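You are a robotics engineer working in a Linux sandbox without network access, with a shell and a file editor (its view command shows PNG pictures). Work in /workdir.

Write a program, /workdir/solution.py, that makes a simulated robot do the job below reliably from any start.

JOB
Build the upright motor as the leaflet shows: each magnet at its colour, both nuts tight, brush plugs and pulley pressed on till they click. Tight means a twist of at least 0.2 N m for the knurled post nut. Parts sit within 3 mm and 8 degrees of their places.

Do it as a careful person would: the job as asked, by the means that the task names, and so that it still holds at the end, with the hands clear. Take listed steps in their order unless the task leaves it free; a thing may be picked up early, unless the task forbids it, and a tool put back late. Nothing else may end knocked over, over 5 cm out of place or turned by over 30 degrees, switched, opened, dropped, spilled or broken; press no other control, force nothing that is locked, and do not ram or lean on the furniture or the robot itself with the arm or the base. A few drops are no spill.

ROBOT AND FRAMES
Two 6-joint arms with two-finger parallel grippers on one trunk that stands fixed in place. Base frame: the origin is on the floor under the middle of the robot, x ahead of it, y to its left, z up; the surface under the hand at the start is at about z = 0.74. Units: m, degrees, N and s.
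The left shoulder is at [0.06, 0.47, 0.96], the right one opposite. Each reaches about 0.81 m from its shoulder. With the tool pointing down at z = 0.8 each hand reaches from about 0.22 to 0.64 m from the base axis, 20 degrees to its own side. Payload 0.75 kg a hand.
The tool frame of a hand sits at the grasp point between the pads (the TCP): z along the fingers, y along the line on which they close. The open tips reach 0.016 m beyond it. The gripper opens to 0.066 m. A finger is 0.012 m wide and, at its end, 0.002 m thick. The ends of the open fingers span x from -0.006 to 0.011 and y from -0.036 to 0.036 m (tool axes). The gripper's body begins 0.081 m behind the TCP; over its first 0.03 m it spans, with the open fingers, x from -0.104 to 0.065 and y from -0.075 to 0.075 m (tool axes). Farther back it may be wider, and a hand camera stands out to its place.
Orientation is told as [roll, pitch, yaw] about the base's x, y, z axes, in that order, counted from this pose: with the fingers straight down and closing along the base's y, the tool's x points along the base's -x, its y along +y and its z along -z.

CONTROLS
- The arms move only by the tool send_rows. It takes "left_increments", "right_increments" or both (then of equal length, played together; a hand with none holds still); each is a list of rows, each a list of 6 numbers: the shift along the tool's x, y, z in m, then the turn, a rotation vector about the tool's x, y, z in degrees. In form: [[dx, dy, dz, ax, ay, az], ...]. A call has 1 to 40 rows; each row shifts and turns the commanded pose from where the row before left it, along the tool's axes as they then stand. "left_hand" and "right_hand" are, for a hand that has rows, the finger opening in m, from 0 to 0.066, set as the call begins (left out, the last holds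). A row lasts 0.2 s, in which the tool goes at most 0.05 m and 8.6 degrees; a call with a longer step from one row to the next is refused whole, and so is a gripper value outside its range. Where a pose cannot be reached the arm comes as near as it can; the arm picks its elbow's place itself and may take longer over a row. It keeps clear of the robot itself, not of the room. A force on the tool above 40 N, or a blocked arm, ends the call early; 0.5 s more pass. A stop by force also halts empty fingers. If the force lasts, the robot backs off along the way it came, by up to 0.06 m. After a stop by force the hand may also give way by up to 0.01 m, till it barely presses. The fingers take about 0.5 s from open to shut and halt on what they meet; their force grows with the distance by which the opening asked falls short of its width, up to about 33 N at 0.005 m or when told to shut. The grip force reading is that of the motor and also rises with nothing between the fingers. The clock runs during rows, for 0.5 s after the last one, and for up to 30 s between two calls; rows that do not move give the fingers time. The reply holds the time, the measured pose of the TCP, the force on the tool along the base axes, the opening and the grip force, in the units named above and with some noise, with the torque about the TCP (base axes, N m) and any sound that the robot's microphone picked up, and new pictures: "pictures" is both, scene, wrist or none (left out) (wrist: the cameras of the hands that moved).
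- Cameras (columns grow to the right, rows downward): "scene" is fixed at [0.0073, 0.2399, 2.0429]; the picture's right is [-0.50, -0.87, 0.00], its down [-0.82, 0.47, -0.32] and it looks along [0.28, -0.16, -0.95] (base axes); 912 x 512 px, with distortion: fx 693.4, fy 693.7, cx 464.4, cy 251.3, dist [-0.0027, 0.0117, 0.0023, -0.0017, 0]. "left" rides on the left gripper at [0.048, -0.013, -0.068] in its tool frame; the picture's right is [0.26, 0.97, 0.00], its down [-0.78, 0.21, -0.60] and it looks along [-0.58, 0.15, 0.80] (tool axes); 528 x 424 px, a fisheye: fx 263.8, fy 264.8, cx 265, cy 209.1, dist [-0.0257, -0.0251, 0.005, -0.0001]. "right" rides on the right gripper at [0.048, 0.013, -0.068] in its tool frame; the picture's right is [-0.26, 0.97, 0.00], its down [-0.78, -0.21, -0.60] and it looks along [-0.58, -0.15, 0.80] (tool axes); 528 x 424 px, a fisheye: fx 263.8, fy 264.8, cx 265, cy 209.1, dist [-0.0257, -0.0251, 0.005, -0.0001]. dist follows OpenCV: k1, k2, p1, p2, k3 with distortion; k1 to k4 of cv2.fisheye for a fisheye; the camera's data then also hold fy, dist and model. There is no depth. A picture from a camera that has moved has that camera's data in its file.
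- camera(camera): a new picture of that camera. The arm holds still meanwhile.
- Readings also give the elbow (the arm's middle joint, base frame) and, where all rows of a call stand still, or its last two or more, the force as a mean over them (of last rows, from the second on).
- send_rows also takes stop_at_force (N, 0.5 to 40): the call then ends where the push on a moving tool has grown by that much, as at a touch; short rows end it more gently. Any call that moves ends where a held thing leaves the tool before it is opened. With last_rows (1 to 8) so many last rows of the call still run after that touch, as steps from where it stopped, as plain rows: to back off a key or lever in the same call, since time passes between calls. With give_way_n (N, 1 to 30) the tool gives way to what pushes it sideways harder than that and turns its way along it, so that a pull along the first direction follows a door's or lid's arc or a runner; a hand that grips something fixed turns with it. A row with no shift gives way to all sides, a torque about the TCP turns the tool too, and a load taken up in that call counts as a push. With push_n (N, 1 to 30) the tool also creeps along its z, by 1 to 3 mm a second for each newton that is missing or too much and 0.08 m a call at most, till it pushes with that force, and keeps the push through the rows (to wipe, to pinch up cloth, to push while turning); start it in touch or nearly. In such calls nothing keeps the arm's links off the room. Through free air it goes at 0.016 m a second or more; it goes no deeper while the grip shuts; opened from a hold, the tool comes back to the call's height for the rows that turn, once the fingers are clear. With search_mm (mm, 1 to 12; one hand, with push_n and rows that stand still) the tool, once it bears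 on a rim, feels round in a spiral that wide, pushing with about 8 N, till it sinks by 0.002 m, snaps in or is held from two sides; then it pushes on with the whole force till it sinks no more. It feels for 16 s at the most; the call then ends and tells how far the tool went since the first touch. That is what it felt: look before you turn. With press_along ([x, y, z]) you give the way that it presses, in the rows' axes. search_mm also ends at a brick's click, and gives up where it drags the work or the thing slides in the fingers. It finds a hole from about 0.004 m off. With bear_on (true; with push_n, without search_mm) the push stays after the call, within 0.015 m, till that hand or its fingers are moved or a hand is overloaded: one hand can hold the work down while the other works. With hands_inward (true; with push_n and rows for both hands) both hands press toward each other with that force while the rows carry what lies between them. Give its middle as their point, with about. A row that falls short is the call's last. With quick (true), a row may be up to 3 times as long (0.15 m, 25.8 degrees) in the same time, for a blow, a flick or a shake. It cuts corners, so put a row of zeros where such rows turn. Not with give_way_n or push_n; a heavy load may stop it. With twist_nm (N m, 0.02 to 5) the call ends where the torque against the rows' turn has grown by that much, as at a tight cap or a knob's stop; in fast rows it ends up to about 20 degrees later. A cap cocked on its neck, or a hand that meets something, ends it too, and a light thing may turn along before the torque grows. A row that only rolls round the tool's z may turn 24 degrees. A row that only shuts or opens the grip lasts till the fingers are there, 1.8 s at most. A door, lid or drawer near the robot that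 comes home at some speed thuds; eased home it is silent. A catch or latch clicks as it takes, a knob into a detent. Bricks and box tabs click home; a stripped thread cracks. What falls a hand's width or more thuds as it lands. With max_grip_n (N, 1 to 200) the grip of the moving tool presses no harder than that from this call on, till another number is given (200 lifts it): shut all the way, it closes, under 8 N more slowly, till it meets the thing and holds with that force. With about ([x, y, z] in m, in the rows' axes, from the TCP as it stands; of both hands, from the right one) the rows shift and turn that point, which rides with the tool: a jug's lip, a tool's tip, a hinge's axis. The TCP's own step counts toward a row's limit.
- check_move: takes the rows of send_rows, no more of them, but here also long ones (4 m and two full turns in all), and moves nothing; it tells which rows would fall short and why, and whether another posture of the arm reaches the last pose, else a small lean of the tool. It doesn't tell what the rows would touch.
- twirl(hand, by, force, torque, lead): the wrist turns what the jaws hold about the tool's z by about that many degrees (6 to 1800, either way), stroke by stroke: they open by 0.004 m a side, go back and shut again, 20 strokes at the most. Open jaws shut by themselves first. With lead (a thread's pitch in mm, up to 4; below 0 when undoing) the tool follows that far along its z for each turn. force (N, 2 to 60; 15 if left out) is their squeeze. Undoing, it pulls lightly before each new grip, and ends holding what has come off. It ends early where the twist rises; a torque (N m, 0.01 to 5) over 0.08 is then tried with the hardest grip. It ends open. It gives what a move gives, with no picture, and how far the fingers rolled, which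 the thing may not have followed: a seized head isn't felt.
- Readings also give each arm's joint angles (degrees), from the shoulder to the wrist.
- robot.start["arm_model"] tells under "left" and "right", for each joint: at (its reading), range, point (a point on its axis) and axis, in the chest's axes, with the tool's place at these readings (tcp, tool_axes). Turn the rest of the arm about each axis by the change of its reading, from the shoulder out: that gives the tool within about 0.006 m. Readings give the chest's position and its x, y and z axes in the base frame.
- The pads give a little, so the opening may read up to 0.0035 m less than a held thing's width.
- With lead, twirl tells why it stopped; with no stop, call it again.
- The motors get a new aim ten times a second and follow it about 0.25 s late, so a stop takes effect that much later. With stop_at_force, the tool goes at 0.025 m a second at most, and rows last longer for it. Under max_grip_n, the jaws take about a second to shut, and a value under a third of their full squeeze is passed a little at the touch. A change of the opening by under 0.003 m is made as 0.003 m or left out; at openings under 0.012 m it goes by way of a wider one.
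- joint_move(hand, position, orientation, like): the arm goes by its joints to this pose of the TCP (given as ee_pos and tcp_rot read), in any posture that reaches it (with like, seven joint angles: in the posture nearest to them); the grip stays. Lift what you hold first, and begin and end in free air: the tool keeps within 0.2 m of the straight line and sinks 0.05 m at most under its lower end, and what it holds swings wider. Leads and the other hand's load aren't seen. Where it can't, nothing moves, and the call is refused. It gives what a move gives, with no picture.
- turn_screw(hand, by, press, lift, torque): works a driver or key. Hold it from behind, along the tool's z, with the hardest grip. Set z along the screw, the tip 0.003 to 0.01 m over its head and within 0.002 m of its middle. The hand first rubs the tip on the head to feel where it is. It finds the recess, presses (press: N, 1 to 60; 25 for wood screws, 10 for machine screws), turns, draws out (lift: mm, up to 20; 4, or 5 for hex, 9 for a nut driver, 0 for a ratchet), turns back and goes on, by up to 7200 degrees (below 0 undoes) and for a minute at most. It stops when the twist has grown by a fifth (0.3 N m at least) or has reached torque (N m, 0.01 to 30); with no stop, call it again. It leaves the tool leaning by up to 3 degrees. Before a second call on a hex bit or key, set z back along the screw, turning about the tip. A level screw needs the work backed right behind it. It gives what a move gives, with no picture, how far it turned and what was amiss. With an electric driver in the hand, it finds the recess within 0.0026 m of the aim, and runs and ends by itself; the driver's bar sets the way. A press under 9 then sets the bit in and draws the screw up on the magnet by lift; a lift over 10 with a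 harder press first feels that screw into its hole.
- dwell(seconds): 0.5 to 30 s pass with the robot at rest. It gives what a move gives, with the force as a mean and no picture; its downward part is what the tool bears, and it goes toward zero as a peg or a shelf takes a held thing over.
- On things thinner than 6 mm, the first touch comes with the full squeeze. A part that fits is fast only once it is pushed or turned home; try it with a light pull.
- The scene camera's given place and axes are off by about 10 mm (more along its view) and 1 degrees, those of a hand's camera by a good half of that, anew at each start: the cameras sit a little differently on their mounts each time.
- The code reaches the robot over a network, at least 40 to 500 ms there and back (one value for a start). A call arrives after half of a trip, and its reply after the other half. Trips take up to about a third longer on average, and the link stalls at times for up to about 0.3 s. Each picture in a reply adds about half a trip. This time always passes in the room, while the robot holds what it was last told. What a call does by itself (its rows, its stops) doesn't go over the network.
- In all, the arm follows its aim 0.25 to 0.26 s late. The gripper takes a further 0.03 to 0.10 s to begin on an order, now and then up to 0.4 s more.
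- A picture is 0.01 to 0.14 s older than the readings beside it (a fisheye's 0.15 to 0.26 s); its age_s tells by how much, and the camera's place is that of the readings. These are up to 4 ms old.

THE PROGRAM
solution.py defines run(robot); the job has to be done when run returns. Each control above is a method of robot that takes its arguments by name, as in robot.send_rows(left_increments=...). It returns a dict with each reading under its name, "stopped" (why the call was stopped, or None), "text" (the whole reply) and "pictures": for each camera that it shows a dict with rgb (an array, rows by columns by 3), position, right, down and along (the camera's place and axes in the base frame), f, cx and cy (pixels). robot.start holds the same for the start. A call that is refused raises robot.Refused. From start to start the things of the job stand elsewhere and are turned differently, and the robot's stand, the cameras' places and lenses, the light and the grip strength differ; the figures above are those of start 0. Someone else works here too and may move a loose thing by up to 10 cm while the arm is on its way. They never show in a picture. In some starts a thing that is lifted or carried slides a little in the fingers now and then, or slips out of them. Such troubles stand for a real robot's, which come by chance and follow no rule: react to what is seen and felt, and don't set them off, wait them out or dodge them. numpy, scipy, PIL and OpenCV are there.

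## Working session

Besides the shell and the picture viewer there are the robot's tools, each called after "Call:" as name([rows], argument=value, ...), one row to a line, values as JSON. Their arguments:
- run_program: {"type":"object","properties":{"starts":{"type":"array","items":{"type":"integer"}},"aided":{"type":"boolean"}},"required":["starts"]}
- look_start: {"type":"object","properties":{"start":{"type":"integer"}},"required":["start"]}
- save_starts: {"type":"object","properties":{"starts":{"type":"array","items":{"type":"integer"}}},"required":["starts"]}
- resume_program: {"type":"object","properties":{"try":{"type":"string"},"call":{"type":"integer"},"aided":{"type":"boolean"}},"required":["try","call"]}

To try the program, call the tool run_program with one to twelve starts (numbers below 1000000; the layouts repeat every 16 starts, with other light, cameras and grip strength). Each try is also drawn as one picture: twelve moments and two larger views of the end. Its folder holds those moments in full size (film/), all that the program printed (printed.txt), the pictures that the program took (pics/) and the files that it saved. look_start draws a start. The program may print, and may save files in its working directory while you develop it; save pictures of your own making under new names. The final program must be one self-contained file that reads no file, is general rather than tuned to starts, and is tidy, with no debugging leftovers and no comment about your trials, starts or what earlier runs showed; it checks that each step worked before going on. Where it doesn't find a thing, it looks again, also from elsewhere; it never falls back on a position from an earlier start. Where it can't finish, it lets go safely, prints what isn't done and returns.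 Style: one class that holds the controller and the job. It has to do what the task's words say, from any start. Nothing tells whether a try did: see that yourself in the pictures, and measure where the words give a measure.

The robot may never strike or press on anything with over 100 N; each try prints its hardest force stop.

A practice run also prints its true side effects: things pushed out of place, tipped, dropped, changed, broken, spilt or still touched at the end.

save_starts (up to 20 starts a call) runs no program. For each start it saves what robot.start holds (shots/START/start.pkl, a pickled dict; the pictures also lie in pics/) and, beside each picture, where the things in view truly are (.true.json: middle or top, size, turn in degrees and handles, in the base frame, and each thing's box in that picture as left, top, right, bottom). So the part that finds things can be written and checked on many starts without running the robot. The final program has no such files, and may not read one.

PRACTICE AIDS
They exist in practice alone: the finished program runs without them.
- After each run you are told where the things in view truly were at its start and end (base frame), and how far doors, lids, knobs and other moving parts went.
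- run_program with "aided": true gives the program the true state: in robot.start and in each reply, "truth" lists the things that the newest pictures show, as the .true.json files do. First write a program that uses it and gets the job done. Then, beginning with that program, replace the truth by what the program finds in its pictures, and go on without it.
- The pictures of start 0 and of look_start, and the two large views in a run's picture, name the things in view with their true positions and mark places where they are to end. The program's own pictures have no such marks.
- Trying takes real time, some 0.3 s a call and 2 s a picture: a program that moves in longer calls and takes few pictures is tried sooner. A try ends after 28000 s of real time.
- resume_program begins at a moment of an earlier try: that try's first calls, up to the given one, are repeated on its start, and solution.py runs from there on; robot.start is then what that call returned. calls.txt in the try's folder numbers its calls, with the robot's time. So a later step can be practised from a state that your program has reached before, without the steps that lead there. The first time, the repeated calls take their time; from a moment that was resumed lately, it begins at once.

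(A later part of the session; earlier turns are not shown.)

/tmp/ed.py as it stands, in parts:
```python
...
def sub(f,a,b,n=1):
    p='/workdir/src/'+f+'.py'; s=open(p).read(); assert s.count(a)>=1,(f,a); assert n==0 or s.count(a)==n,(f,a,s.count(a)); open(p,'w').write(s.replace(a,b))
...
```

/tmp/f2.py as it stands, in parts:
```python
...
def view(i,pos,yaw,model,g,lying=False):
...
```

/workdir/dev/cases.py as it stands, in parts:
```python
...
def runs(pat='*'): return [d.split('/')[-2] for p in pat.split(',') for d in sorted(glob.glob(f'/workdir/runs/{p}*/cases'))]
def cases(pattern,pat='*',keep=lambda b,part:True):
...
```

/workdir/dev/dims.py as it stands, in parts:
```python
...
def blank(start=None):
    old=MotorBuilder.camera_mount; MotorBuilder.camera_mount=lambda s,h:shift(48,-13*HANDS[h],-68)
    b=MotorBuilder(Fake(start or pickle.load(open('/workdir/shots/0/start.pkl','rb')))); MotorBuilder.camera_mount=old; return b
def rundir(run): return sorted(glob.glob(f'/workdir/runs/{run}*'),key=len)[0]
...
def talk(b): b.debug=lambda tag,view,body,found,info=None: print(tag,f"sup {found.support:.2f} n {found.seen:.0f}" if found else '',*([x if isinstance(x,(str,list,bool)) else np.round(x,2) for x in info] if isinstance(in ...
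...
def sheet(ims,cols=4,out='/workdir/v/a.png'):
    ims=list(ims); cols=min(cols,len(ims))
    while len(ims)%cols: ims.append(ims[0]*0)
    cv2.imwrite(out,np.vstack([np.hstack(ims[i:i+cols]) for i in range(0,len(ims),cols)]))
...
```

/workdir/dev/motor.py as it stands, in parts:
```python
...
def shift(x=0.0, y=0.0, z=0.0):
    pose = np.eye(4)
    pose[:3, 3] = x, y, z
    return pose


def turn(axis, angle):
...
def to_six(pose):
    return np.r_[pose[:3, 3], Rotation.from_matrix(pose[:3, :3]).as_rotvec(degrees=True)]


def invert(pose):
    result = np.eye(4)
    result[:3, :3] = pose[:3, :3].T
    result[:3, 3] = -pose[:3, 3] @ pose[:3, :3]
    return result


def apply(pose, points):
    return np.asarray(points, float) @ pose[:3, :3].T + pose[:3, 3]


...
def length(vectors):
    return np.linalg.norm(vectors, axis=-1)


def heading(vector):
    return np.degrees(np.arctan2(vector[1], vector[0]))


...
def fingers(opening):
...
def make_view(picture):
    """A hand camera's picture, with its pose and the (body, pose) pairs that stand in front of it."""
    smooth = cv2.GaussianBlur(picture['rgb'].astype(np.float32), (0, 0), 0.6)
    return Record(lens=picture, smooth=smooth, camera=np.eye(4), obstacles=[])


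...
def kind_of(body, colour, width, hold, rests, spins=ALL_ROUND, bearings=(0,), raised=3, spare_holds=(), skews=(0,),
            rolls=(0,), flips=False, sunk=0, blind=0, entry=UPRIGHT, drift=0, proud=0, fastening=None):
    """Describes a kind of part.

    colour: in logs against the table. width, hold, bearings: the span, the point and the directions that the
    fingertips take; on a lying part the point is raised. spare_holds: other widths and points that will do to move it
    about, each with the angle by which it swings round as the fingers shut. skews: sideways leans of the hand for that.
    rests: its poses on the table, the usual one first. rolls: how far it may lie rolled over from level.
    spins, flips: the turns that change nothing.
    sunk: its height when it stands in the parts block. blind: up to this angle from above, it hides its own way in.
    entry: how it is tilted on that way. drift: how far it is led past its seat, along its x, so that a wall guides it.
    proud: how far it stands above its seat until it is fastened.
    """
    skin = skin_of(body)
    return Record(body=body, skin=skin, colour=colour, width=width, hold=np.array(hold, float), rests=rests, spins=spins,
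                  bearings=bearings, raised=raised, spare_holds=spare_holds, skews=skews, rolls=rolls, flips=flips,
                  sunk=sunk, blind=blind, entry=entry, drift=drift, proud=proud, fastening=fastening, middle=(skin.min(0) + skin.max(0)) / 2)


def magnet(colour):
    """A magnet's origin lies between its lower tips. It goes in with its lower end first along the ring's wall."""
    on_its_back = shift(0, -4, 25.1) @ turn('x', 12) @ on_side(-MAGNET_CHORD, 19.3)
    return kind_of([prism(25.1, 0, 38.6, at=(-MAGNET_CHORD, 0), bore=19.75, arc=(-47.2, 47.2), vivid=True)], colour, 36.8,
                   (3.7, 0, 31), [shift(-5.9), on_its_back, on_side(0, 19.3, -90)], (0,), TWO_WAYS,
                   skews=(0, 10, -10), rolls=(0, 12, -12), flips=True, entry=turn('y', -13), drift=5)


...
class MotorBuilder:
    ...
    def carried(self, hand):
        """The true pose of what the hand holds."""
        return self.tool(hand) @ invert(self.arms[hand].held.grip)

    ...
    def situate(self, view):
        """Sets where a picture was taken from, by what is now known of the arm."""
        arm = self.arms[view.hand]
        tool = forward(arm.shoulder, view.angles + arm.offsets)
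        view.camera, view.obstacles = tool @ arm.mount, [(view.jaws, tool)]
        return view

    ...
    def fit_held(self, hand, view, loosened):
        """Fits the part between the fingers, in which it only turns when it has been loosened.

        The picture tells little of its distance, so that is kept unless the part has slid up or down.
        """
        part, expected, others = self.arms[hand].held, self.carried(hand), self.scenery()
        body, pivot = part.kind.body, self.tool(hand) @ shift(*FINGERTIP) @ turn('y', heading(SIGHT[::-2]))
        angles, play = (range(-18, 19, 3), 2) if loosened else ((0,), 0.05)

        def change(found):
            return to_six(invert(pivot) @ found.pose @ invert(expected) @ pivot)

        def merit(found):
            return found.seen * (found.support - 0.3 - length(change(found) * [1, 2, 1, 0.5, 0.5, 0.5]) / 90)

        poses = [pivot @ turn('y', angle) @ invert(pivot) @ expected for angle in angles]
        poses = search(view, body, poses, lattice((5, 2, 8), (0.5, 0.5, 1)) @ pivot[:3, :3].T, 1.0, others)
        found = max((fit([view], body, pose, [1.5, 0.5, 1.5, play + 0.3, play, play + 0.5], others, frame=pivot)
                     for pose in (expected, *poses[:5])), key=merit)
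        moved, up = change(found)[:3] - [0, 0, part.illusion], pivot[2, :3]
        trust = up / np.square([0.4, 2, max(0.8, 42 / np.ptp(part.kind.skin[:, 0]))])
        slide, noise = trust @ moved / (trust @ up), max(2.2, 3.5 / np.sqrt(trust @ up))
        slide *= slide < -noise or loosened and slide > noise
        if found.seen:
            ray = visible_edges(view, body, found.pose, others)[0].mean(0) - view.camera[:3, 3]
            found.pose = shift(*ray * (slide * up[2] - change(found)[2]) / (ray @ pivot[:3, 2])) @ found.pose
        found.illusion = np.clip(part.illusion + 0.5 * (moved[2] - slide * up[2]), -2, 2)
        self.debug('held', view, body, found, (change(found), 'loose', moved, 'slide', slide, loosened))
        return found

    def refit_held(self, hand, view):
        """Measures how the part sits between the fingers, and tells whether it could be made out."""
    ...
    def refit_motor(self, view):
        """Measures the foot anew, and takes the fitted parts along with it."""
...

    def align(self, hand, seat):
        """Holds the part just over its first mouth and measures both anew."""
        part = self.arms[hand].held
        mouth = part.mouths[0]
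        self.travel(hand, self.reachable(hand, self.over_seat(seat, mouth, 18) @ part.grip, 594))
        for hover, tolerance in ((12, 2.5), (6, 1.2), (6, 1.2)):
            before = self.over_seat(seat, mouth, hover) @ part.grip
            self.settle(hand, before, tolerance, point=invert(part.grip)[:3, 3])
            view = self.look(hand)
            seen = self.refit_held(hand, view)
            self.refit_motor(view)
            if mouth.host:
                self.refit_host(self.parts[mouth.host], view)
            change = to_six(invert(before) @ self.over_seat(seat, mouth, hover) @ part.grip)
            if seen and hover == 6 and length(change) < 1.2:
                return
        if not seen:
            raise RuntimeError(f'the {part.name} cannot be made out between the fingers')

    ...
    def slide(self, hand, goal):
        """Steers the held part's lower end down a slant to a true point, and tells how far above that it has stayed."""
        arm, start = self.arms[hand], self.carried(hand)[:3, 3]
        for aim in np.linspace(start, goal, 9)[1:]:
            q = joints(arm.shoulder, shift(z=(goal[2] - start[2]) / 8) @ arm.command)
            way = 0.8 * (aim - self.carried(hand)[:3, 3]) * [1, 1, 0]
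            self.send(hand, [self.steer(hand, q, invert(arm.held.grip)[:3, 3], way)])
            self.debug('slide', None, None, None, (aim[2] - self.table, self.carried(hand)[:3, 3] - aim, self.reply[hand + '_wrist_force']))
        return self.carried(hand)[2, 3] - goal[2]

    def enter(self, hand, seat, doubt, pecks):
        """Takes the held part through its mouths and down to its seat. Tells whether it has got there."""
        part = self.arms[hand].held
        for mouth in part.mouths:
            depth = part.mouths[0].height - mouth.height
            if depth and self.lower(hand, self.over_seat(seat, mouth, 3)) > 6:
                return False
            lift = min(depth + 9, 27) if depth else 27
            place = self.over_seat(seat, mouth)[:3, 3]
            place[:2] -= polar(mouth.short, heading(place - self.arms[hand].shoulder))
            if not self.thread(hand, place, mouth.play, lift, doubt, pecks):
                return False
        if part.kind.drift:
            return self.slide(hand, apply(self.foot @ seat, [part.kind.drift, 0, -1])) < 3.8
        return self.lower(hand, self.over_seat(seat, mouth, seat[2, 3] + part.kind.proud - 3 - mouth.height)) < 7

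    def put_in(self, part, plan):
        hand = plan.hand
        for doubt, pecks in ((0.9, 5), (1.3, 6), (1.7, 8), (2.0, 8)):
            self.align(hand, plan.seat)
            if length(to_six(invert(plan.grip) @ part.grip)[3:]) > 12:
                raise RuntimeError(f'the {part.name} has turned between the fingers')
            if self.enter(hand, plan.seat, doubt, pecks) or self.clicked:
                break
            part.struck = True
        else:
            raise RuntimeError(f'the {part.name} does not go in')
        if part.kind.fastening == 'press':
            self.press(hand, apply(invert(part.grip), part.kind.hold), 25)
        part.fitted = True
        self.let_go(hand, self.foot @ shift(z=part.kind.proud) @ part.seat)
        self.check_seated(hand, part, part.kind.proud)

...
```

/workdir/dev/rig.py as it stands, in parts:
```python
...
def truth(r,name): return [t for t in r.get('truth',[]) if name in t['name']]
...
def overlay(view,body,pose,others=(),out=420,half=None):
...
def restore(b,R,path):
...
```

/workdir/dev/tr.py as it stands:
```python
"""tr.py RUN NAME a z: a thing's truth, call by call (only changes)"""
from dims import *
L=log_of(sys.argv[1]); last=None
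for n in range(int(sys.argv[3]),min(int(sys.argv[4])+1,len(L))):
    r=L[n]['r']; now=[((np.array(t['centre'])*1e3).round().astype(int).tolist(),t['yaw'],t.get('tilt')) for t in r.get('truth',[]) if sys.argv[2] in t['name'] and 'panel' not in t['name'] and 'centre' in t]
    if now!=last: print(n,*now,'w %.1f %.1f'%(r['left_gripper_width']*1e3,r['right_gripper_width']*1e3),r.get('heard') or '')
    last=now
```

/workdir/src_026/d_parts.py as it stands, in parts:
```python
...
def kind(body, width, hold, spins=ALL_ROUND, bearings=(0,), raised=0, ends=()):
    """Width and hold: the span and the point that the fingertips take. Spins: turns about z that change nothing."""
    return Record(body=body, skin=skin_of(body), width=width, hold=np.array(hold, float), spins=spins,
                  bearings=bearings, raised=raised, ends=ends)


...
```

```bash
cd /workdir && cat dev/cases.py; cat dev/ed.py; cat src/c_vision.py
```

```text
"""iterate over recorded measurement cases with the current code"""
from dims import *
import fnmatch
def runs(pat='*'): return [d.split('/')[-2] for p in pat.split(',') for d in sorted(glob.glob(f'/workdir/runs/{p}*/cases'))]
def cases(pattern,pat='*',keep=lambda b,part:True):
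    for run in runs(pat):
        files=sorted(glob.glob(f'{rundir(run)}/cases/*.pkl')); sel=[f for f in files if fnmatch.fnmatch(os.path.basename(f)[5:-4],pattern)]
        if not sel or not os.path.exists(rundir(run)+'/log.pkl'): continue
        L=log_of(run); b=blank(); restore(b,b.robot,files[0])
        ft=[t for l in L[:50] for t in l['r'].get('truth',[]) if 'foot' in t['name']]
        C=b.foot@invert(true_pose(ft[-1])) if ft else None; sight0=len(b.sightings)
        for f in sel:
            restore(b,b.robot,f); n=b.robot.base; name=os.path.basename(f)[:-4].split('_')[-1].replace('-',' ')
            for p in b.parts.values(): p.mouths=([s[3] for s in STEPS if s[0]==p.name]+[None])[0]; p.seat=([s[2] for s in STEPS if s[0]==p.name]+[None])[0]
            r=L[n]['r']; hand=[h for h in r['pictures'] if h!='scene'][0]
            part=b.parts.get(name) or b.arms[hand].held
            if not keep(b,part): continue
            v=view_at(b,L,n); b.debug=lambda *a:None
            if b.arms[hand].held and 'refit_held' not in f: v.obstacles.append((b.arms[hand].held.kind.body,b.carried(hand)))
            t=None
            if part is not None and C is not None and b.surveys==1:
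                key={'ring':'yoke ring'}.get(part.name,part.name.replace('left ','').replace('right ',''))
                at=apply(b.carried(hand) if b.arms[hand].held is part else part.pose,part.kind.middle)
                ts=[dict(t,at=apply(C,np.array(t['centre'])*1e3),yaw=t['yaw']+heading(C[:2,0])) for t in r.get('truth',[]) if key in t['name'] and 'centre' in t and 'panel' not in t['name']]
                t=min(ts,key=lambda t:length(t['at']-at),default=None)
            yield Record(run=run,n=n,b=b,view=v,hand=hand,part=part,truth=t,C=C,reply=r)
        del L
import re
def sub(f,a,b,n=1):
    p='/workdir/src/'+f+'.py'; s=open(p).read(); assert s.count(a)>=1,(f,a); assert n==0 or s.count(a)==n,(f,a,s.count(a)); open(p,'w').write(s.replace(a,b))
def between(f,a,b,new):
    p='/workdir/src/'+f+'.py'; s=open(p).read(); i=s.index(a); j=s.index(b,i+1); open(p,'w').write(s[:i]+new+s[j:])
# ------------------------------------------------------------------ vision

CELL, MARGIN = 1.5, 48


def make_view(picture):
    """A hand camera's picture, with its pose and the (body, pose) pairs that stand in front of it."""
    smooth = cv2.GaussianBlur(picture['rgb'].astype(np.float32), (0, 0), 0.6)
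    return Record(lens=picture, smooth=smooth, camera=np.eye(4), obstacles=[])


def project(view, points):
    lens, p = view.lens, apply(invert(view.camera), points)
    k, off_axis = lens['dist'], length(p[..., :2]) + 1e-12
    angle = np.minimum(np.arctan2(off_axis, p[..., 2]), 1.3)
    a = angle * angle
    scale = angle * (1 + a * (k[0] + a * (k[1] + a * (k[2] + a * k[3])))) / off_axis
    return np.stack([lens['f'] * p[..., 0] * scale + lens['cx'], lens['fy'] * p[..., 1] * scale + lens['cy']], -1)


def in_picture(view, pixels, margin=4):
    rows, columns = view.smooth.shape[:2]
    u, v = pixels[..., 0], pixels[..., 1]
    return ((u > margin) & (v > margin) & (u < columns - 1 - margin) & (v < rows - 1 - margin)
            & (np.hypot(u - view.lens['cx'], v - view.lens['cy']) < view.lens['f'] - 4 - margin))


def in_sight(view, points, others=(), pad=0.4):
    seen = in_picture(view, project(view, points))
    for body, pose in [*view.obstacles, *others]:
        back = invert(pose)
        seen[seen] = ~hidden(body, apply(back, points[seen]), apply(back, view.camera[:3, 3]), pad)
    return seen


def colours_at(view, pixels):
    grid = pixels.reshape(len(pixels), -1, 2).astype(np.float32)
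    found = cv2.remap(view.smooth, grid[..., 0], grid[..., 1], cv2.INTER_LINEAR, borderMode=cv2.BORDER_REPLICATE)
    return found.reshape(*pixels.shape[:-1], 3)


def visible_edges(view, body, pose, others=()):
    """Points on the edges in sight, their pixels, their normals in the picture and their weights."""
    eye = apply(invert(pose), view.camera[:3, 3])
    edges = outline(body, eye)
    edges = edges[~hidden(body, edges[:, :3], eye)]
    edges = edges[in_sight(view, apply(pose, edges[:, :3]), others)]
    points = apply(pose, edges[:, :3])
    pixels = project(view, points)
    along = (project(view, points + 0.05 * edges[:, 3:6] @ pose[:3, :3].T) - pixels) / 0.05
    scale = length(along) + 1e-9
    return points, pixels, along[:, ::-1] * [1, -1] / scale[:, None], edges[:, 6] * np.minimum(scale / 1.5, 1)


def hue_first(colours):
    return (colours - 0.75 * colours.mean(-1, keepdims=True)).astype(np.float32)


def nearest_edges(view, pixels, normals, reach, vivid=False):
    """Distance along each normal to the best edge in the picture, and that edge's strength."""
    steps = np.arange(-reach - 1.5, reach + 1.51, 0.5)
    across = pixels[:, None] + steps[None, :, None] * normals[:, None]
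    profile = sum(colours_at(view, across + k * (normals[:, ::-1] * [-1, 1])[:, None]) for k in (-1, 0, 1)) / 3
    profile = hue_first(profile) if vivid else profile
    slope, steps = length(profile[:, 4:] - profile[:, :-4]) / 2, steps[2:-2]
    middle = slope[:, 1:-1]
    peak = (middle >= slope[:, :-2]) & (middle > slope[:, 2:]) & (middle > 3)
    merit = np.where(peak, np.minimum(middle, 30) ** 0.7 * np.exp(-0.5 * (steps[1:-1] / (0.7 * reach)) ** 2), 0)
    i, k = np.arange(len(pixels)), merit.argmax(1) + 1
    a, b, c = slope[i, k - 1], slope[i, k], slope[i, k + 1]
    distance = steps[k] + np.clip(0.25 * (a - c) / np.minimum(a - 2 * b + c, -1e-6), -0.25, 0.25)
    return distance, np.where(merit.max(1) > 0, b, 0)


def edge_maps(view, blur, vivid):
    """Edge strength in eight directions, blurred by so many pixels."""
    image = hue_first(view.smooth) if vivid else view.smooth
    gx, gy = (cv2.Sobel(image, cv2.CV_32F, *order, scale=1 / 8) for order in ((1, 0), (0, 1)))
    xx, yy, xy = (gx * gx).sum(2), (gy * gy).sum(2), (gx * gy).sum(2)
    strength = np.sqrt(xx + yy)
    strength = np.clip((strength - 1.5) / (strength + 6), 0, 1)
    maps = [(strength * (np.maximum(((xx - yy) * c + 2 * xy * s) / (xx + yy + 1e-6), 0) ** 2 - 0.2))
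            for c, s in (polar(1, 45 * k).astype(np.float32) for k in range(8))]
    return np.stack([cv2.GaussianBlur(m, (0, 0), blur) for m in maps])


def match_edges(view, maps, body, pose, shifts, others, samples):
    """How well a body's edges match a picture's edge maps under each of the shifts."""
    found = visible_edges(view, body, pose, others)
    if len(found[0]) < 6:
        return np.zeros(len(shifts))
    stride = -(-len(found[0]) // samples)
    points, _, normals, weights = (a[::stride] for a in found)
    way = np.round(np.arctan2(normals[:, 1], normals[:, 0]) * 8 / np.pi).astype(int) % 8
    pixels = project(view, points + shifts[:, None])
    inside = in_picture(view, pixels)
    u, v = np.moveaxis(np.where(inside[..., None], pixels + 0.5, 0).astype(int), -1, 0)
    return (maps[way, v, u] * inside) @ weights / (weights.sum() + 5 / stride)


def best_first(matches):
    return [pose for _, pose in sorted(matches, key=lambda match: -match[0])]


def search(view, body, poses, shifts, blur, others=(), samples=100):
    """Each of the poses under the shift that matches the picture best, the best match first."""
    maps = edge_maps(view, blur, body[0].vivid)
    scores = [match_edges(view, maps, body, pose, shifts, others, samples) for pose in poses]
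    return best_first((score.max(), shift(*shifts[score.argmax()]) @ pose) for score, pose in zip(scores, poses))


def fit(views, body, pose, spread, others=(), frame=None, prior=None, reaches=(4, 3, 2, 2)):
    """Fits a body's edges to the pictures. Spread is how far it may lie from the prior, along and about the frame.

    The result tells the pose, the share of the edges that were found there, and the weight of those in sight.
    """
    prior = pose if prior is None else prior
    frame = prior if frame is None else frame
    back, stiffness = invert(frame), 1 / np.square(spread, dtype=float)
    state = to_six(back @ pose @ invert(prior) @ frame)
    result = Record(pose=pose, support=0.0, seen=0.0)
    for reach in reaches:
        rows = [np.zeros((0, 9))]
        for view in views:
            points, pixels, normals, weights = visible_edges(view, body, result.pose, others)
            if len(points):
                gain = np.stack([((project(view, points + 0.05 * axis) - pixels) * normals).sum(1) / 0.05
                                 for axis in frame[:3, :3].T], 1)
                rows.append(np.c_[gain, np.radians(np.cross(apply(back, points) - state[:3], gain)),
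                                  np.transpose(nearest_edges(view, pixels, normals, reach, body[0].vivid)), weights])
        rows = np.vstack(rows)
        if len(rows) < 6:
            return Record(pose=result.pose, support=0.0, seen=0.0)
        gain, (distance, strength, weights) = rows[:, :6], rows[:, 6:].T
        step = np.zeros(6)
        for scale in reach / np.arange(1, 5):
            trust = weights * np.minimum(strength, 16) / 16 / (1 + ((distance - gain @ step) / scale) ** 2)
            step = np.linalg.solve(gain.T @ (gain * trust[:, None]) + np.diag(stiffness),
                                   gain.T @ (trust * distance) - stiffness * state)
        state = to_six(shift(*(state[:3] + step[:3])) @ from_six([0, 0, 0, *step[3:]]) @ from_six([0, 0, 0, *state[3:]]))
        matched = (strength > 4) * np.exp(-((distance - gain @ step) / 1.1) ** 4)
        result = Record(pose=frame @ from_six(state) @ back @ prior, support=weights @ matched / weights.sum(),
                        seen=weights.sum())
    return result


def best_fit(views, body, poses, spread, others=(), **options):
    return max((fit(views, body, pose, spread, others, **options) for pose in poses),
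               key=lambda found: found.support * found.seen / (found.seen + 10))


def table_map(view, corner, size, cell, height):
    """The picture laid onto a level plane: log colours by cell, and which cells are in sight."""
    x, y = np.meshgrid(*(corner[i] + cell * np.arange(size[i]) for i in (0, 1)), indexing='ij')
    points = np.stack([x, y, np.full(x.shape, height)], -1)
    coarse = points[1::3, 1::3]
    seen = in_sight(view, coarse.reshape(-1, 3), pad=1.5).reshape(coarse.shape[:2]).astype(np.float32)
    return np.log(colours_at(view, project(view, points)) + 6), cv2.resize(seen, x.shape[::-1]) > 0.99


def edge_plan(views, corner, size, height):
    """The pictures' edges laid onto a level plane and averaged, as complex numbers with twice their direction."""
    total, count = 0, 0.3
    for view in views:
        image, seen = table_map(view, corner, size, CELL, height)
        slopes = cv2.Sobel(image, cv2.CV_32F, 0, 1, scale=1 / 8) + 1j * cv2.Sobel(image, cv2.CV_32F, 1, 0, scale=1 / 8)
        edges, eye = (slopes ** 2).sum(-1), view.camera[:3, 3] - [*corner, height]
        squares = np.add.outer(*((CELL * np.arange(size[i]) - eye[i]) ** 2 for i in (0, 1))) + eye[2] ** 2
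        weight = (seen * (250 ** 2 / squares) ** 2).astype(np.float32)
        total, count = total + weight * edges / (np.abs(edges) + 0.1 ** 2), count + weight
    return np.pad(total / count, MARGIN)


def match_on_plan(plan_at, body, pose):
    """How well a body's edges, seen from above, match the plans when it is shifted to each of their cells."""
    eye = apply(invert(pose), [0, 0, 1e4])
    edges = outline(body, eye)
    edges = edges[~hidden(body, edges[:, :3], eye)]
    ways = edges[:, 3:6] @ pose[:2, :3].T @ [1, 1j]
    level = np.flatnonzero(np.abs(ways) > 0.7)
    level, total = level[::len(level) // 60 + 1], 0
    for (x, y, z), way in zip(apply(pose, edges[level, :3]), ways[level]):
        plan, (i, j) = plan_at(2 * round(z / 2)), np.round([x / CELL, y / CELL]).astype(int) + MARGIN
        total = total - (plan[i:i - 2 * MARGIN, j:j - 2 * MARGIN] * np.complex64(way.conjugate() ** 2)).real
    return total / len(level)


def tint(view, body, pose, others=()):
    """A body's colour against the table around it, in logs; None where too little of it is in sight."""
    skin, eye = skin_of(body), apply(invert(pose), view.camera[:3, 3])
    middle = skin.mean(0)
    points = apply(pose, skin + (middle - skin) / length(middle - skin)[:, None] * 0.9)
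    points = points[in_sight(view, points, others) & ~hidden(body, skin, eye)]
    around = apply(pose, middle) * [1, 1, 0] + lattice((100, 100, 0), (10, 10, 1)) + [0, 0, apply(pose, skin)[:, 2].min()]
    around = around[in_sight(view, around, others)]
    if min(len(points), len(around)) > 12:
        return np.subtract(*(np.median(np.log(colours_at(view, project(view, p)) + 6), 0) for p in (points, around)))
    return None


def foot_pattern(yaw, cell):
    """The foot from above, in log colours against the table."""
    span = int(84 / cell)
    x, y, _ = np.moveaxis(apply(turn('z', -yaw), cell * lattice((span, span, 0), (1, 1, 1))), -1, 0)
    pattern = np.ones((len(x), 3))
    pattern[(abs(x) < 45) & (abs(y) < 65)] = 0.4, 0.63, 0.77
    pattern[np.hypot(x, y) < 25] = 0.35
    pattern[np.hypot(x + 25, y - 45) < 12] = 1.1, 0.42, 0.5
    pattern[np.hypot(x + 25, y + 45) < 12] = 0.35, 0.55, 1.3
    pattern[(abs(x + 37) < 5) & (abs(y) < 26)] = 0.95, 0.85, 0.5
    return np.log(pattern).reshape(2 * span + 1, 2 * span + 1, 3)


def spot_motor(view, body, table, riders):
    """Finds the motor anywhere on the table, in a picture whose pose may be some degrees off. Riders hide bits of it."""
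    corner, cell = np.array([120.0, -450.0]), 3.0
    image, seen = table_map(view, corner, (220, 300), cell, table + PLATE_TOP)
    image[~seen] = np.median(image[seen], 0)
    guesses, results = [], []
    for yaw in range(0, 360, 10):
        pattern = hue_first(foot_pattern(yaw, cell))
        match = cv2.matchTemplate(hue_first(image), pattern, cv2.TM_CCOEFF_NORMED)
        at = np.unravel_index(match.argmax(), match.shape)
        guesses.append((match.max(), shift(*(corner + cell * np.add(at, len(pattern) // 2)), table) @ turn('z', yaw)))
    for _, guess in sorted(guesses, key=lambda found: -found[0])[:4]:
        sight = (guess[:3, 3] - view.camera[:3, 3]) / length(guess[:3, 3] - view.camera[:3, 3])
        shifts = (lattice((7, 7, 0), (1.4, 1.4, 1))[None] + np.outer(np.arange(-24, 25, 6), sight)[:, None]).reshape(-1, 3)
        poses = [guess @ from_six([0, 0, 0, *angles]) for angles in lattice((4, 4, 6), (4, 4, 3))]
        pose = search(view, body, poses, shifts, 1.5, [(rider, guess @ seat) for rider, seat in riders], samples=70)[0]
        results.append(fit_motor(view, body, pose, 5, [(rider, pose @ seat) for rider, seat in riders]))
        if results[-1].support > 0.75:
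            break
    return max(results, key=lambda found: found.support)


def fit_motor(view, body, pose, doubt, others):
    """Fits the motor from a pose that is off by about so many mm."""
    pose = search(view, body, [pose], lattice((doubt,) * 3, (doubt / 5,) * 3), 1.2, others)[0]
    return fit([view], body, pose, [doubt] * 3 + [doubt / 2] * 3, others, reaches=(4, 3, 3, 2, 2))


def locate_camera(picture, nominal, opening):
    """The camera's true pose on the tool, from where the fingers appear in its picture."""
    view, body = make_view(picture), fingers(opening)
    pose = search(view, body, [invert(nominal)], lattice((18,) * 3, (1.2,) * 3), 2.0, samples=70)[0]
    found = fit([view], body, pose, [10] * 3 + [1.5] * 3, frame=np.eye(4), prior=invert(nominal), reaches=(6, 4, 3, 2, 2))
    return invert(found.pose)
```

```bash
cd /workdir && cat > dev/magyaw.py <<'E'
from cases import *
E=[]
for c in cases('refit_held_*',sys.argv[1],lambda b,p:p is not None and 'magnet' in p.name):
    b=c.b; 
    if c.truth is None: continue
    before=b.carried(c.hand); sups=[]
    b.debug=lambda tag,v,body,f,info=None: sups.append(round(f.support,2))
    ok=b.refit_held(c.hand,c.view); now=b.carried(c.hand)
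    err=lambda P:(heading(P[:2,0])-c.truth['yaw']+180)%360-180
    d=apply(now,c.part.kind.middle)-c.truth['at']; d0=apply(before,c.part.kind.middle)-c.truth['at']
    E.append([err(before),err(now),*d])
    if max(abs(err(before)),abs(err(now)))>2.5: print(c.run,c.n,c.part.name[0],'yaw %.1f -> %.1f'%(err(before),err(now)),sups,d0.round(1),d.round(1))
E=np.array(E); print(len(E),'rms',np.sqrt((E**2).mean(0)),'med',np.median(abs(E),0))
E
time ./py dev/magyaw.py 042,045,047
```

```text
042_start113 101 r yaw 7.4 -> -0.3 [np.float64(0.46), np.float64(0.86)] [-0.1  1.2  1.2] [0.2 1.  1. ]
042_start113 139 b yaw 5.7 -> 5.6 [np.float64(0.67)] [ 1.1 -0.1  1.9] [2.3 0.1 1.9]
042_start113 142 b yaw 5.2 -> 3.4 [np.float64(0.64), np.float64(0.8)] [ 1.8 -0.8  1.3] [ 1.  -0.5  1.2]
045_start152 112 r yaw 3.2 -> 0.1 [np.float64(0.44), np.float64(0.72)] [-0.2  0.6  1.9] [-0.1 -0.1  1.5]
045_start152 144 b yaw -5.8 -> -5.4 [np.float64(0.78)] [-0.4  0.6  1.4] [-1.   0.4  1.3]
045_start152 147 b yaw -4.8 -> -4.5 [np.float64(0.82)] [-1.   0.1  0.5] [-0.9  0.   0.5]
045_start154 113 b yaw 14.5 -> 14.2 [np.float64(0.63), np.float64(0.67)] [ 0.9 -0.6 -0. ] [ 4.2 -1.1 -0.2]
045_start154 118 b yaw 14.5 -> 14.4 [np.float64(0.66)] [ 3.5 -0.5 -0.4] [ 3.9 -0.4 -0.4]
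045_start154 133 b yaw 18.4 -> 18.0 [np.float64(0.78)] [ 3.8 -4.9  0.8] [ 5.7 -1.6  0.1]
045_start154 137 b yaw 18.3 -> 18.7 [np.float64(0.8)] [ 5.9 -0.9  0.3] [ 6.6 -2.1  0.6]
045_start154 140 b yaw 19.4 -> 20.3 [np.float64(0.72)] [ 6.5 -2.8  0.4] [ 6.4 -1.7  0. ]
045_start154 143 b yaw 19.9 -> 19.8 [np.float64(0.79)] [-3.3 -5.9  0.2] [-3.5 -5.9  0.2]
047_start207 115 b yaw -11.1 -> -11.1 [np.float64(0.4), np.float64(0.47)] [ 0.8 -1.2 -0.2] [ 0.8 -1.2 -0.2]
047_start207 118 b yaw -11.0 -> -0.3 [np.float64(0.36), np.float64(0.68)] [ 0.9 -0.9 -0.6] [ 1.3 -0.7 -0.6]
112 rms [4.53 4.35 1.33 0.87 0.67] med [0.28 0.26 0.32 0.45 0.42]
real	0m25.919s
user	0m22.695s
sys	0m1.451s
```

```bash
cd /workdir && cat > /tmp/e.py <<'E'
from ed import *
sub('d_parts',"rolls=(0,), flips=False, sunk=0, blind=0, entry=UPRIGHT, drift=0, proud=0, fastening=None):","rolls=(0,), flips=False, swivel=0, sunk=0, blind=0, entry=UPRIGHT, drift=0, proud=0, fastening=None):")
sub('d_parts',"    spins, flips: the turns that change nothing.\n","    spins, flips: the turns that change nothing. swivel: how far it may twist about its z between the fingers.\n")
sub('d_parts',"""rolls=rolls, flips=flips,
                  sunk=sunk, blind=blind, entry=entry, drift=drift, proud=proud, fastening=fastening, middle=(skin.min(0) + skin.max(0)) / 2)""",
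"""rolls=rolls, flips=flips,
                  swivel=swivel, sunk=sunk, blind=blind, entry=entry, drift=drift, proud=proud, fastening=fastening,
                  middle=(skin.min(0) + skin.max(0)) / 2)""")
sub('d_parts',"flips=True, entry=turn('y', -13), drift=5)","flips=True, swivel=18, entry=turn('y', -13), drift=5)")
sub('f_seeing',"""        poses = [pivot @ turn('y', angle) @ invert(pivot) @ expected for angle in angles]
""","""        hold, swivel = shift(*part.kind.hold), part.kind.swivel
        poses = [pivot @ turn('y', angle) @ invert(pivot) @ expected @ hold @ turn('z', yaw) @ invert(hold)
                 for angle in angles for yaw in range(-swivel, swivel + 1, 3)]
""")
E
./py /tmp/e.py && ./build && sed -i 's/sups.append(round(f.support,2))/sups.append(round(float(f.support),2))/' dev/magyaw.py && time ./py dev/magyaw.py 042,045,047; ./py dev/tr.py 047 'blue magnet' 103 120
```

```text
042_start113 101 r yaw 7.4 -> -1.5 [0.86] [-0.1  1.2  1.2] [0.2 1.  1. ]
042_start113 139 b yaw 5.7 -> 2.7 [0.67] [ 1.1 -0.1  1.9] [1.2 0.1 1.9]
042_start113 142 b yaw 5.2 -> 1.9 [0.69] [ 1.8 -0.8  1.3] [ 0.4 -0.7  1.4]
042_start120 137 b yaw 0.1 -> -2.8 [0.88] [-0.8 -1.4  1.8] [-1.3 -1.3  1.8]
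042_start120 140 b yaw -0.3 -> -3.2 [0.89] [-0.6 -1.4  1.9] [-1.1 -1.4  1.9]
042_start123 91 r yaw 0.0 -> 2.9 [0.74] [ 0.5 -0.4  0.7] [ 0.  -0.5  0.7]
045_start152 112 r yaw 3.2 -> -0.1 [0.55, 0.73] [-0.2  0.6  1.9] [-0.1 -0.1  1.5]
045_start152 144 b yaw -5.8 -> -2.7 [0.83] [-0.4  0.6  1.4] [-0.6  0.4  1.3]
045_start152 147 b yaw -4.8 -> -1.8 [0.88] [-1.   0.1  0.5] [-0.5  0.   0.5]
045_start154 113 b yaw 14.5 -> -0.5 [0.82] [ 0.9 -0.6 -0. ] [ 0.3 -0.7 -0.1]
045_start154 118 b yaw 14.5 -> 1.8 [0.74] [ 3.5 -0.5 -0.4] [ 0.2 -0.2  0.1]
045_start154 133 b yaw 18.4 -> 0.9 [0.84] [ 3.8 -4.9  0.8] [ 1.1 -2.8  6.5]
045_start154 137 b yaw 18.3 -> 16.6 [0.8] [ 5.9 -0.9  0.3] [ 6.  -2.1  0.6]
045_start154 140 b yaw 19.4 -> 14.2 [0.7] [ 6.5 -2.8  0.4] [ 5.4 -3.9  1. ]
045_start154 143 b yaw 19.9 -> 16.7 [0.8] [-3.3 -5.9  0.2] [-3.1 -4.9  0.4]
045_start157 133 b yaw -0.0 -> 2.9 [0.75] [-0.3 -0.3  0.1] [ 0.3 -0.2  0.1]
047_start207 115 b yaw -11.1 -> 0.8 [0.72] [ 0.8 -1.2 -0.2] [ 1.3 -1.1 -0.2]
047_start207 118 b yaw -11.0 -> 1.0 [0.72] [ 0.9 -0.9 -0.6] [ 1.4 -0.8 -0.6]
112 rms [4.53 2.73 0.99 0.9  0.91] med [0.28 0.29 0.31 0.45 0.45]
103 ([303, 107, 759], -97.0, 0) w 66.0 66.0 
109 ([303, 108, 760], -97.0, 0) w 35.5 66.0 
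110 ([298, 114, 776], -97.0, 2) w 35.5 66.0 
111 ([298, 114, 777], -97.0, 2) w 35.5 66.0 
112 ([452, 46, 830], -79.0, 12) w 34.8 66.0 
113 ([451, 48, 821], -79.0, 12) w 34.8 66.0 
114 ([450, 48, 819], -79.0, 12) w 34.8 66.0 
116 ([450, 49, 814], -79.0, 12) w 34.8 66.0 
117 ([450, 49, 813], -79.0, 12) w 34.8 66.0 
119 ([451, 50, 812], -87.0, 13) w 34.8 66.0 
120 ([450, 49, 812], -89.0, 13) w 34.8 66.0 
real	2m0.268s
user	1m57.082s
sys	0m1.370s
```

```bash
cd /workdir && cat > /tmp/e.py <<'E'
from ed import *
sub('f_seeing',"for yaw in range(-swivel, swivel + 1, 3)]","for yaw in range(-swivel, swivel + 1, 5)]")
sub('d_parts',"swivel=18","swivel=15")
sub('f_seeing',"""        found = max((fit([view], body, pose, [1.5, 0.5, 1.5, play + 0.3, play, play + 0.5], others, frame=pivot)
                     for pose in (expected, *poses[:5])), key=merit)
""","""        spread = [1.5, 0.5, 1.5, play + 0.3 + swivel / 15, play, play + 0.5 + swivel / 10]
        found = max((fit([view], body, pose, spread, others, frame=pivot) for pose in (expected, *poses[:5])), key=merit)
""")
E
./py /tmp/e.py && ./build && time ./py dev/magyaw.py 042,045,047
cat > /tmp/t.py <<'E'
from cases import *
ims=[]
cs=[ (c.n,c.b.arms[c.hand].held.grip.copy()) for c in cases('refit_held_*','047',lambda b,p:p is not None and 'red' in p.name)]
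for c in cases('refit_held_*','047',lambda b,p:p is not None and 'red' in p.name):
    if c.n!=cs[-1][0]: continue
    b=c.b; part=c.part; g0=part.grip.copy(); talk(b)
    for n,struck in ((114,False),(129,True),(135,True)):
        pic=dict(c.view.lens); pic['rgb']=cv2.imread(f'/workdir/runs/046_start207/pics/{n}_left.png')[:,:,::-1].copy()
        v=make_view(pic); v.hand,v.angles,v.jaws=c.view.hand,c.view.angles,c.view.jaws; b.situate(v); part.struck=struck
        b.refit_held(c.hand,v); print('   total',to_six(invert(g0)@part.grip),to_six(g0@invert(part.grip))); v.obstacles.pop()
        ims.append(overlay(v,part.kind.body,b.carried(c.hand)))
sheet(ims)
E
./py /tmp/t.py
```

```text
042_start113 101 r yaw 7.4 -> -0.4 [0.87] [-0.1  1.2  1.2] [0.2 1.  1. ]
042_start113 139 b yaw 5.7 -> 1.7 [0.68] [ 1.1 -0.1  1.9] [0.7 0.2 1.9]
042_start113 142 b yaw 5.2 -> 3.4 [0.68] [ 1.8 -0.8  1.3] [ 0.6 -0.8  1.3]
045_start152 112 r yaw 3.2 -> -0.0 [0.53, 0.72] [-0.2  0.6  1.9] [-0.1 -0.1  1.5]
045_start152 144 b yaw -5.8 -> -4.1 [0.83] [-0.4  0.6  1.4] [-0.8  0.4  1.2]
045_start152 147 b yaw -4.8 -> -3.3 [0.87] [-1.   0.1  0.5] [-0.8  0.   0.5]
045_start154 113 b yaw 14.5 -> -0.0 [0.81] [ 0.9 -0.6 -0. ] [ 0.4 -0.7 -0.1]
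045_start154 118 b yaw 14.5 -> -0.2 [0.81] [ 3.5 -0.5 -0.4] [-0.2 -0.1  0.2]
045_start154 133 b yaw 18.4 -> 0.7 [0.85] [ 3.8 -4.9  0.8] [ 1.1 -2.8  6.5]
045_start154 137 b yaw 18.3 -> 15.1 [0.79] [ 5.9 -0.9  0.3] [ 5.5 -2.   0.7]
045_start154 140 b yaw 19.4 -> 15.7 [0.72] [ 6.5 -2.8  0.4] [ 5.9 -3.9  0.9]
045_start154 143 b yaw 19.9 -> 19.8 [0.79] [-3.3 -5.9  0.2] [-3.5 -5.9  0.2]
047_start207 115 b yaw -11.1 -> 0.4 [0.72] [ 0.8 -1.2 -0.2] [ 1.3 -1.2 -0.2]
047_start207 118 b yaw -11.0 -> 0.6 [0.73] [ 0.9 -0.9 -0.6] [ 1.4 -0.8 -0.6]
112 rms [4.53 2.9  1.   0.95 0.91] med [0.28 0.32 0.31 0.46 0.45]
held sup 0.78 n 117 [ 0.47 -0.11  0.   -0.25 -0.01 -0.28] loose [ 0.52 -0.03  0.28] slide -0.0 False
   total [-0.42  0.11 -0.22  0.09  0.01  0.36] [ 0.34  0.09 -0.32  0.01  0.02  0.37]
held sup 0.85 n 116 [ -0.12  -0.2    0.     5.28 -10.65   6.29] loose [-0.07 -0.08  0.44] slide 0.0 True
   total [-3.17  0.48  0.69 -1.65 10.66 -7.66] [-5.46  1.04  1.02 -0.38 10.62 -7.88]
held sup 0.86 n 118 [-0.07  0.16  0.    2.55  0.17  3.49] loose [-0.02  0.3   0.38] slide 0.0 True
   total [ -3.08   0.37   0.7   -2.66  10.48 -11.87] [ -5.32   1.32   1.03  -0.5   10.42 -12.21]
real	1m13.835s
user	1m10.012s
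sys	0m1.949s
```

View /workdir/v/a.png

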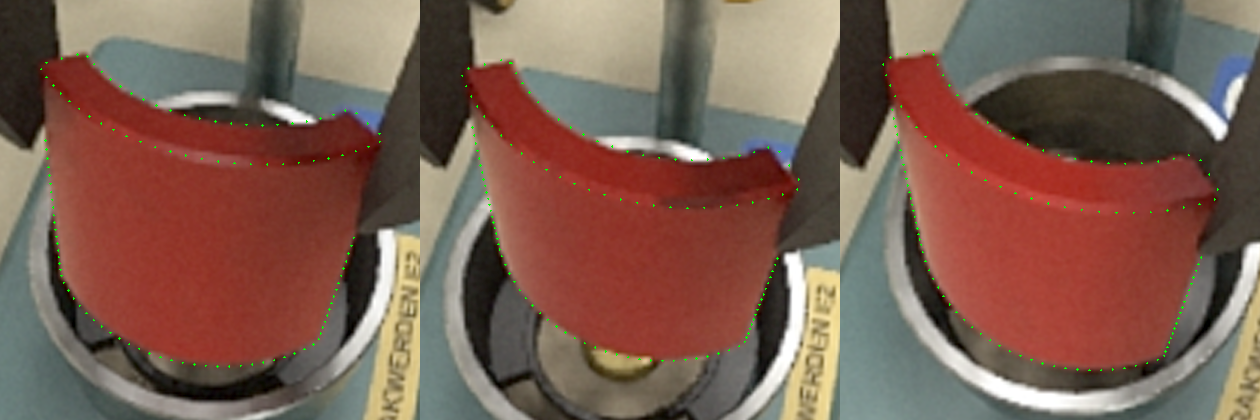

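```bash
cd /workdir && cat > /tmp/e.py <<'E'
from ed import *
sub('g_handling','''    def align(self, hand, seat):
        """Holds the part just over its first mouth and measures both anew."""
        part = self.arms[hand].held
        mouth = part.mouths[0]
''','''    def align(self, part, plan):
        """Holds the part just over its first mouth and measures both anew."""
        hand, seat, mouth = plan.hand, plan.seat, part.mouths[0]
''')
sub('g_handling','''            seen = self.refit_held(hand, view)
            self.refit_motor(view)
''','''            seen = self.refit_held(hand, view)
            if length(to_six(plan.grip @ invert(part.grip))[3:] * [1, 1, 1.7]) > 12:  # twisted, it may spring out
                raise RuntimeError(f'the {part.name} has turned between the fingers')
            self.refit_motor(view)
''')
sub('g_handling','''            self.align(hand, plan.seat)
            if length(to_six(invert(plan.grip) @ part.grip)[3:]) > 12:
                raise RuntimeError(f'the {part.name} has turned between the fingers')
''','''            self.align(part, plan)
''')
sub('g_handling','''down a slant to a true point, and tells how far above that it has stayed."""''','''down a slant to a true point."""''')
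sub('g_handling','''        return self.carried(hand)[2, 3] - goal[2]

    def enter''','''
    def enter''')
sub('g_handling','''            return self.slide(hand, apply(self.foot @ seat, [part.kind.drift, 0, -1])) < 3.8
''','''            self.slide(hand, apply(self.foot @ seat, [part.kind.drift, 0, -1]))
            return self.carried(hand)[2, 3] < self.table + KEY_TOP - 0.4
''')
E
./py /tmp/e.py && ./build && cat > /tmp/t.py <<'E'
"""how far was each held part turned from its plan, at each look"""
from cases import *
from collections import defaultdict
S=defaultdict(list)
for run in runs('042,043,045'):
    b=blank()
    for f in sorted(glob.glob(rundir(run)+'/cases/*refit_motor*.pkl')):
        restore(b,b.robot,f)
        for a in b.arms.values():
            p=a.held
            if p and p.failures:
                t=to_six(p.failures[-1].grip@invert(p.grip))[3:]; m=length(t*[1,1,1.7]); S[p.name.split()[-1]].append(m)
                if m>8: print(run,b.robot.base,p.name,t.round(1),round(m,1))
for k,v in S.items(): print(k,len(v),np.percentile(v,[50,90,99,100]))
E
./py /tmp/t.py
```

```text
042_start113 101 red magnet [-0.3  0.1 -7.8] 13.2
042_start113 107 red magnet [-0.3  0.2 -7.9] 13.5
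045_start154 133 blue magnet [ 1.2 13.9 -0.8] 14.0
045_start154 137 blue magnet [ 2.2 10.7 -0.6] 10.9
045_start154 140 blue magnet [ 1.4 13.8  0.6] 13.9
045_start159 163 armature [-1.3 -8.7  0.5] 8.9
ring 44 [0.57 0.97 3.61 3.63]
magnet 85 [ 0.75  4.83 13.95 14.01]
armature 52 [1.47 5.74 8.14 8.87]
collar 44 [0.49 1.88 2.29 2.32]
bridge 65 [0.76 2.47 2.89 2.94]
nut 76 [0.44 0.81 1.21 1.32]
plug 86 [0.68 1.71 7.16 7.32]
pulley 37 [0.54 1.11 1.45 1.5 ]
```

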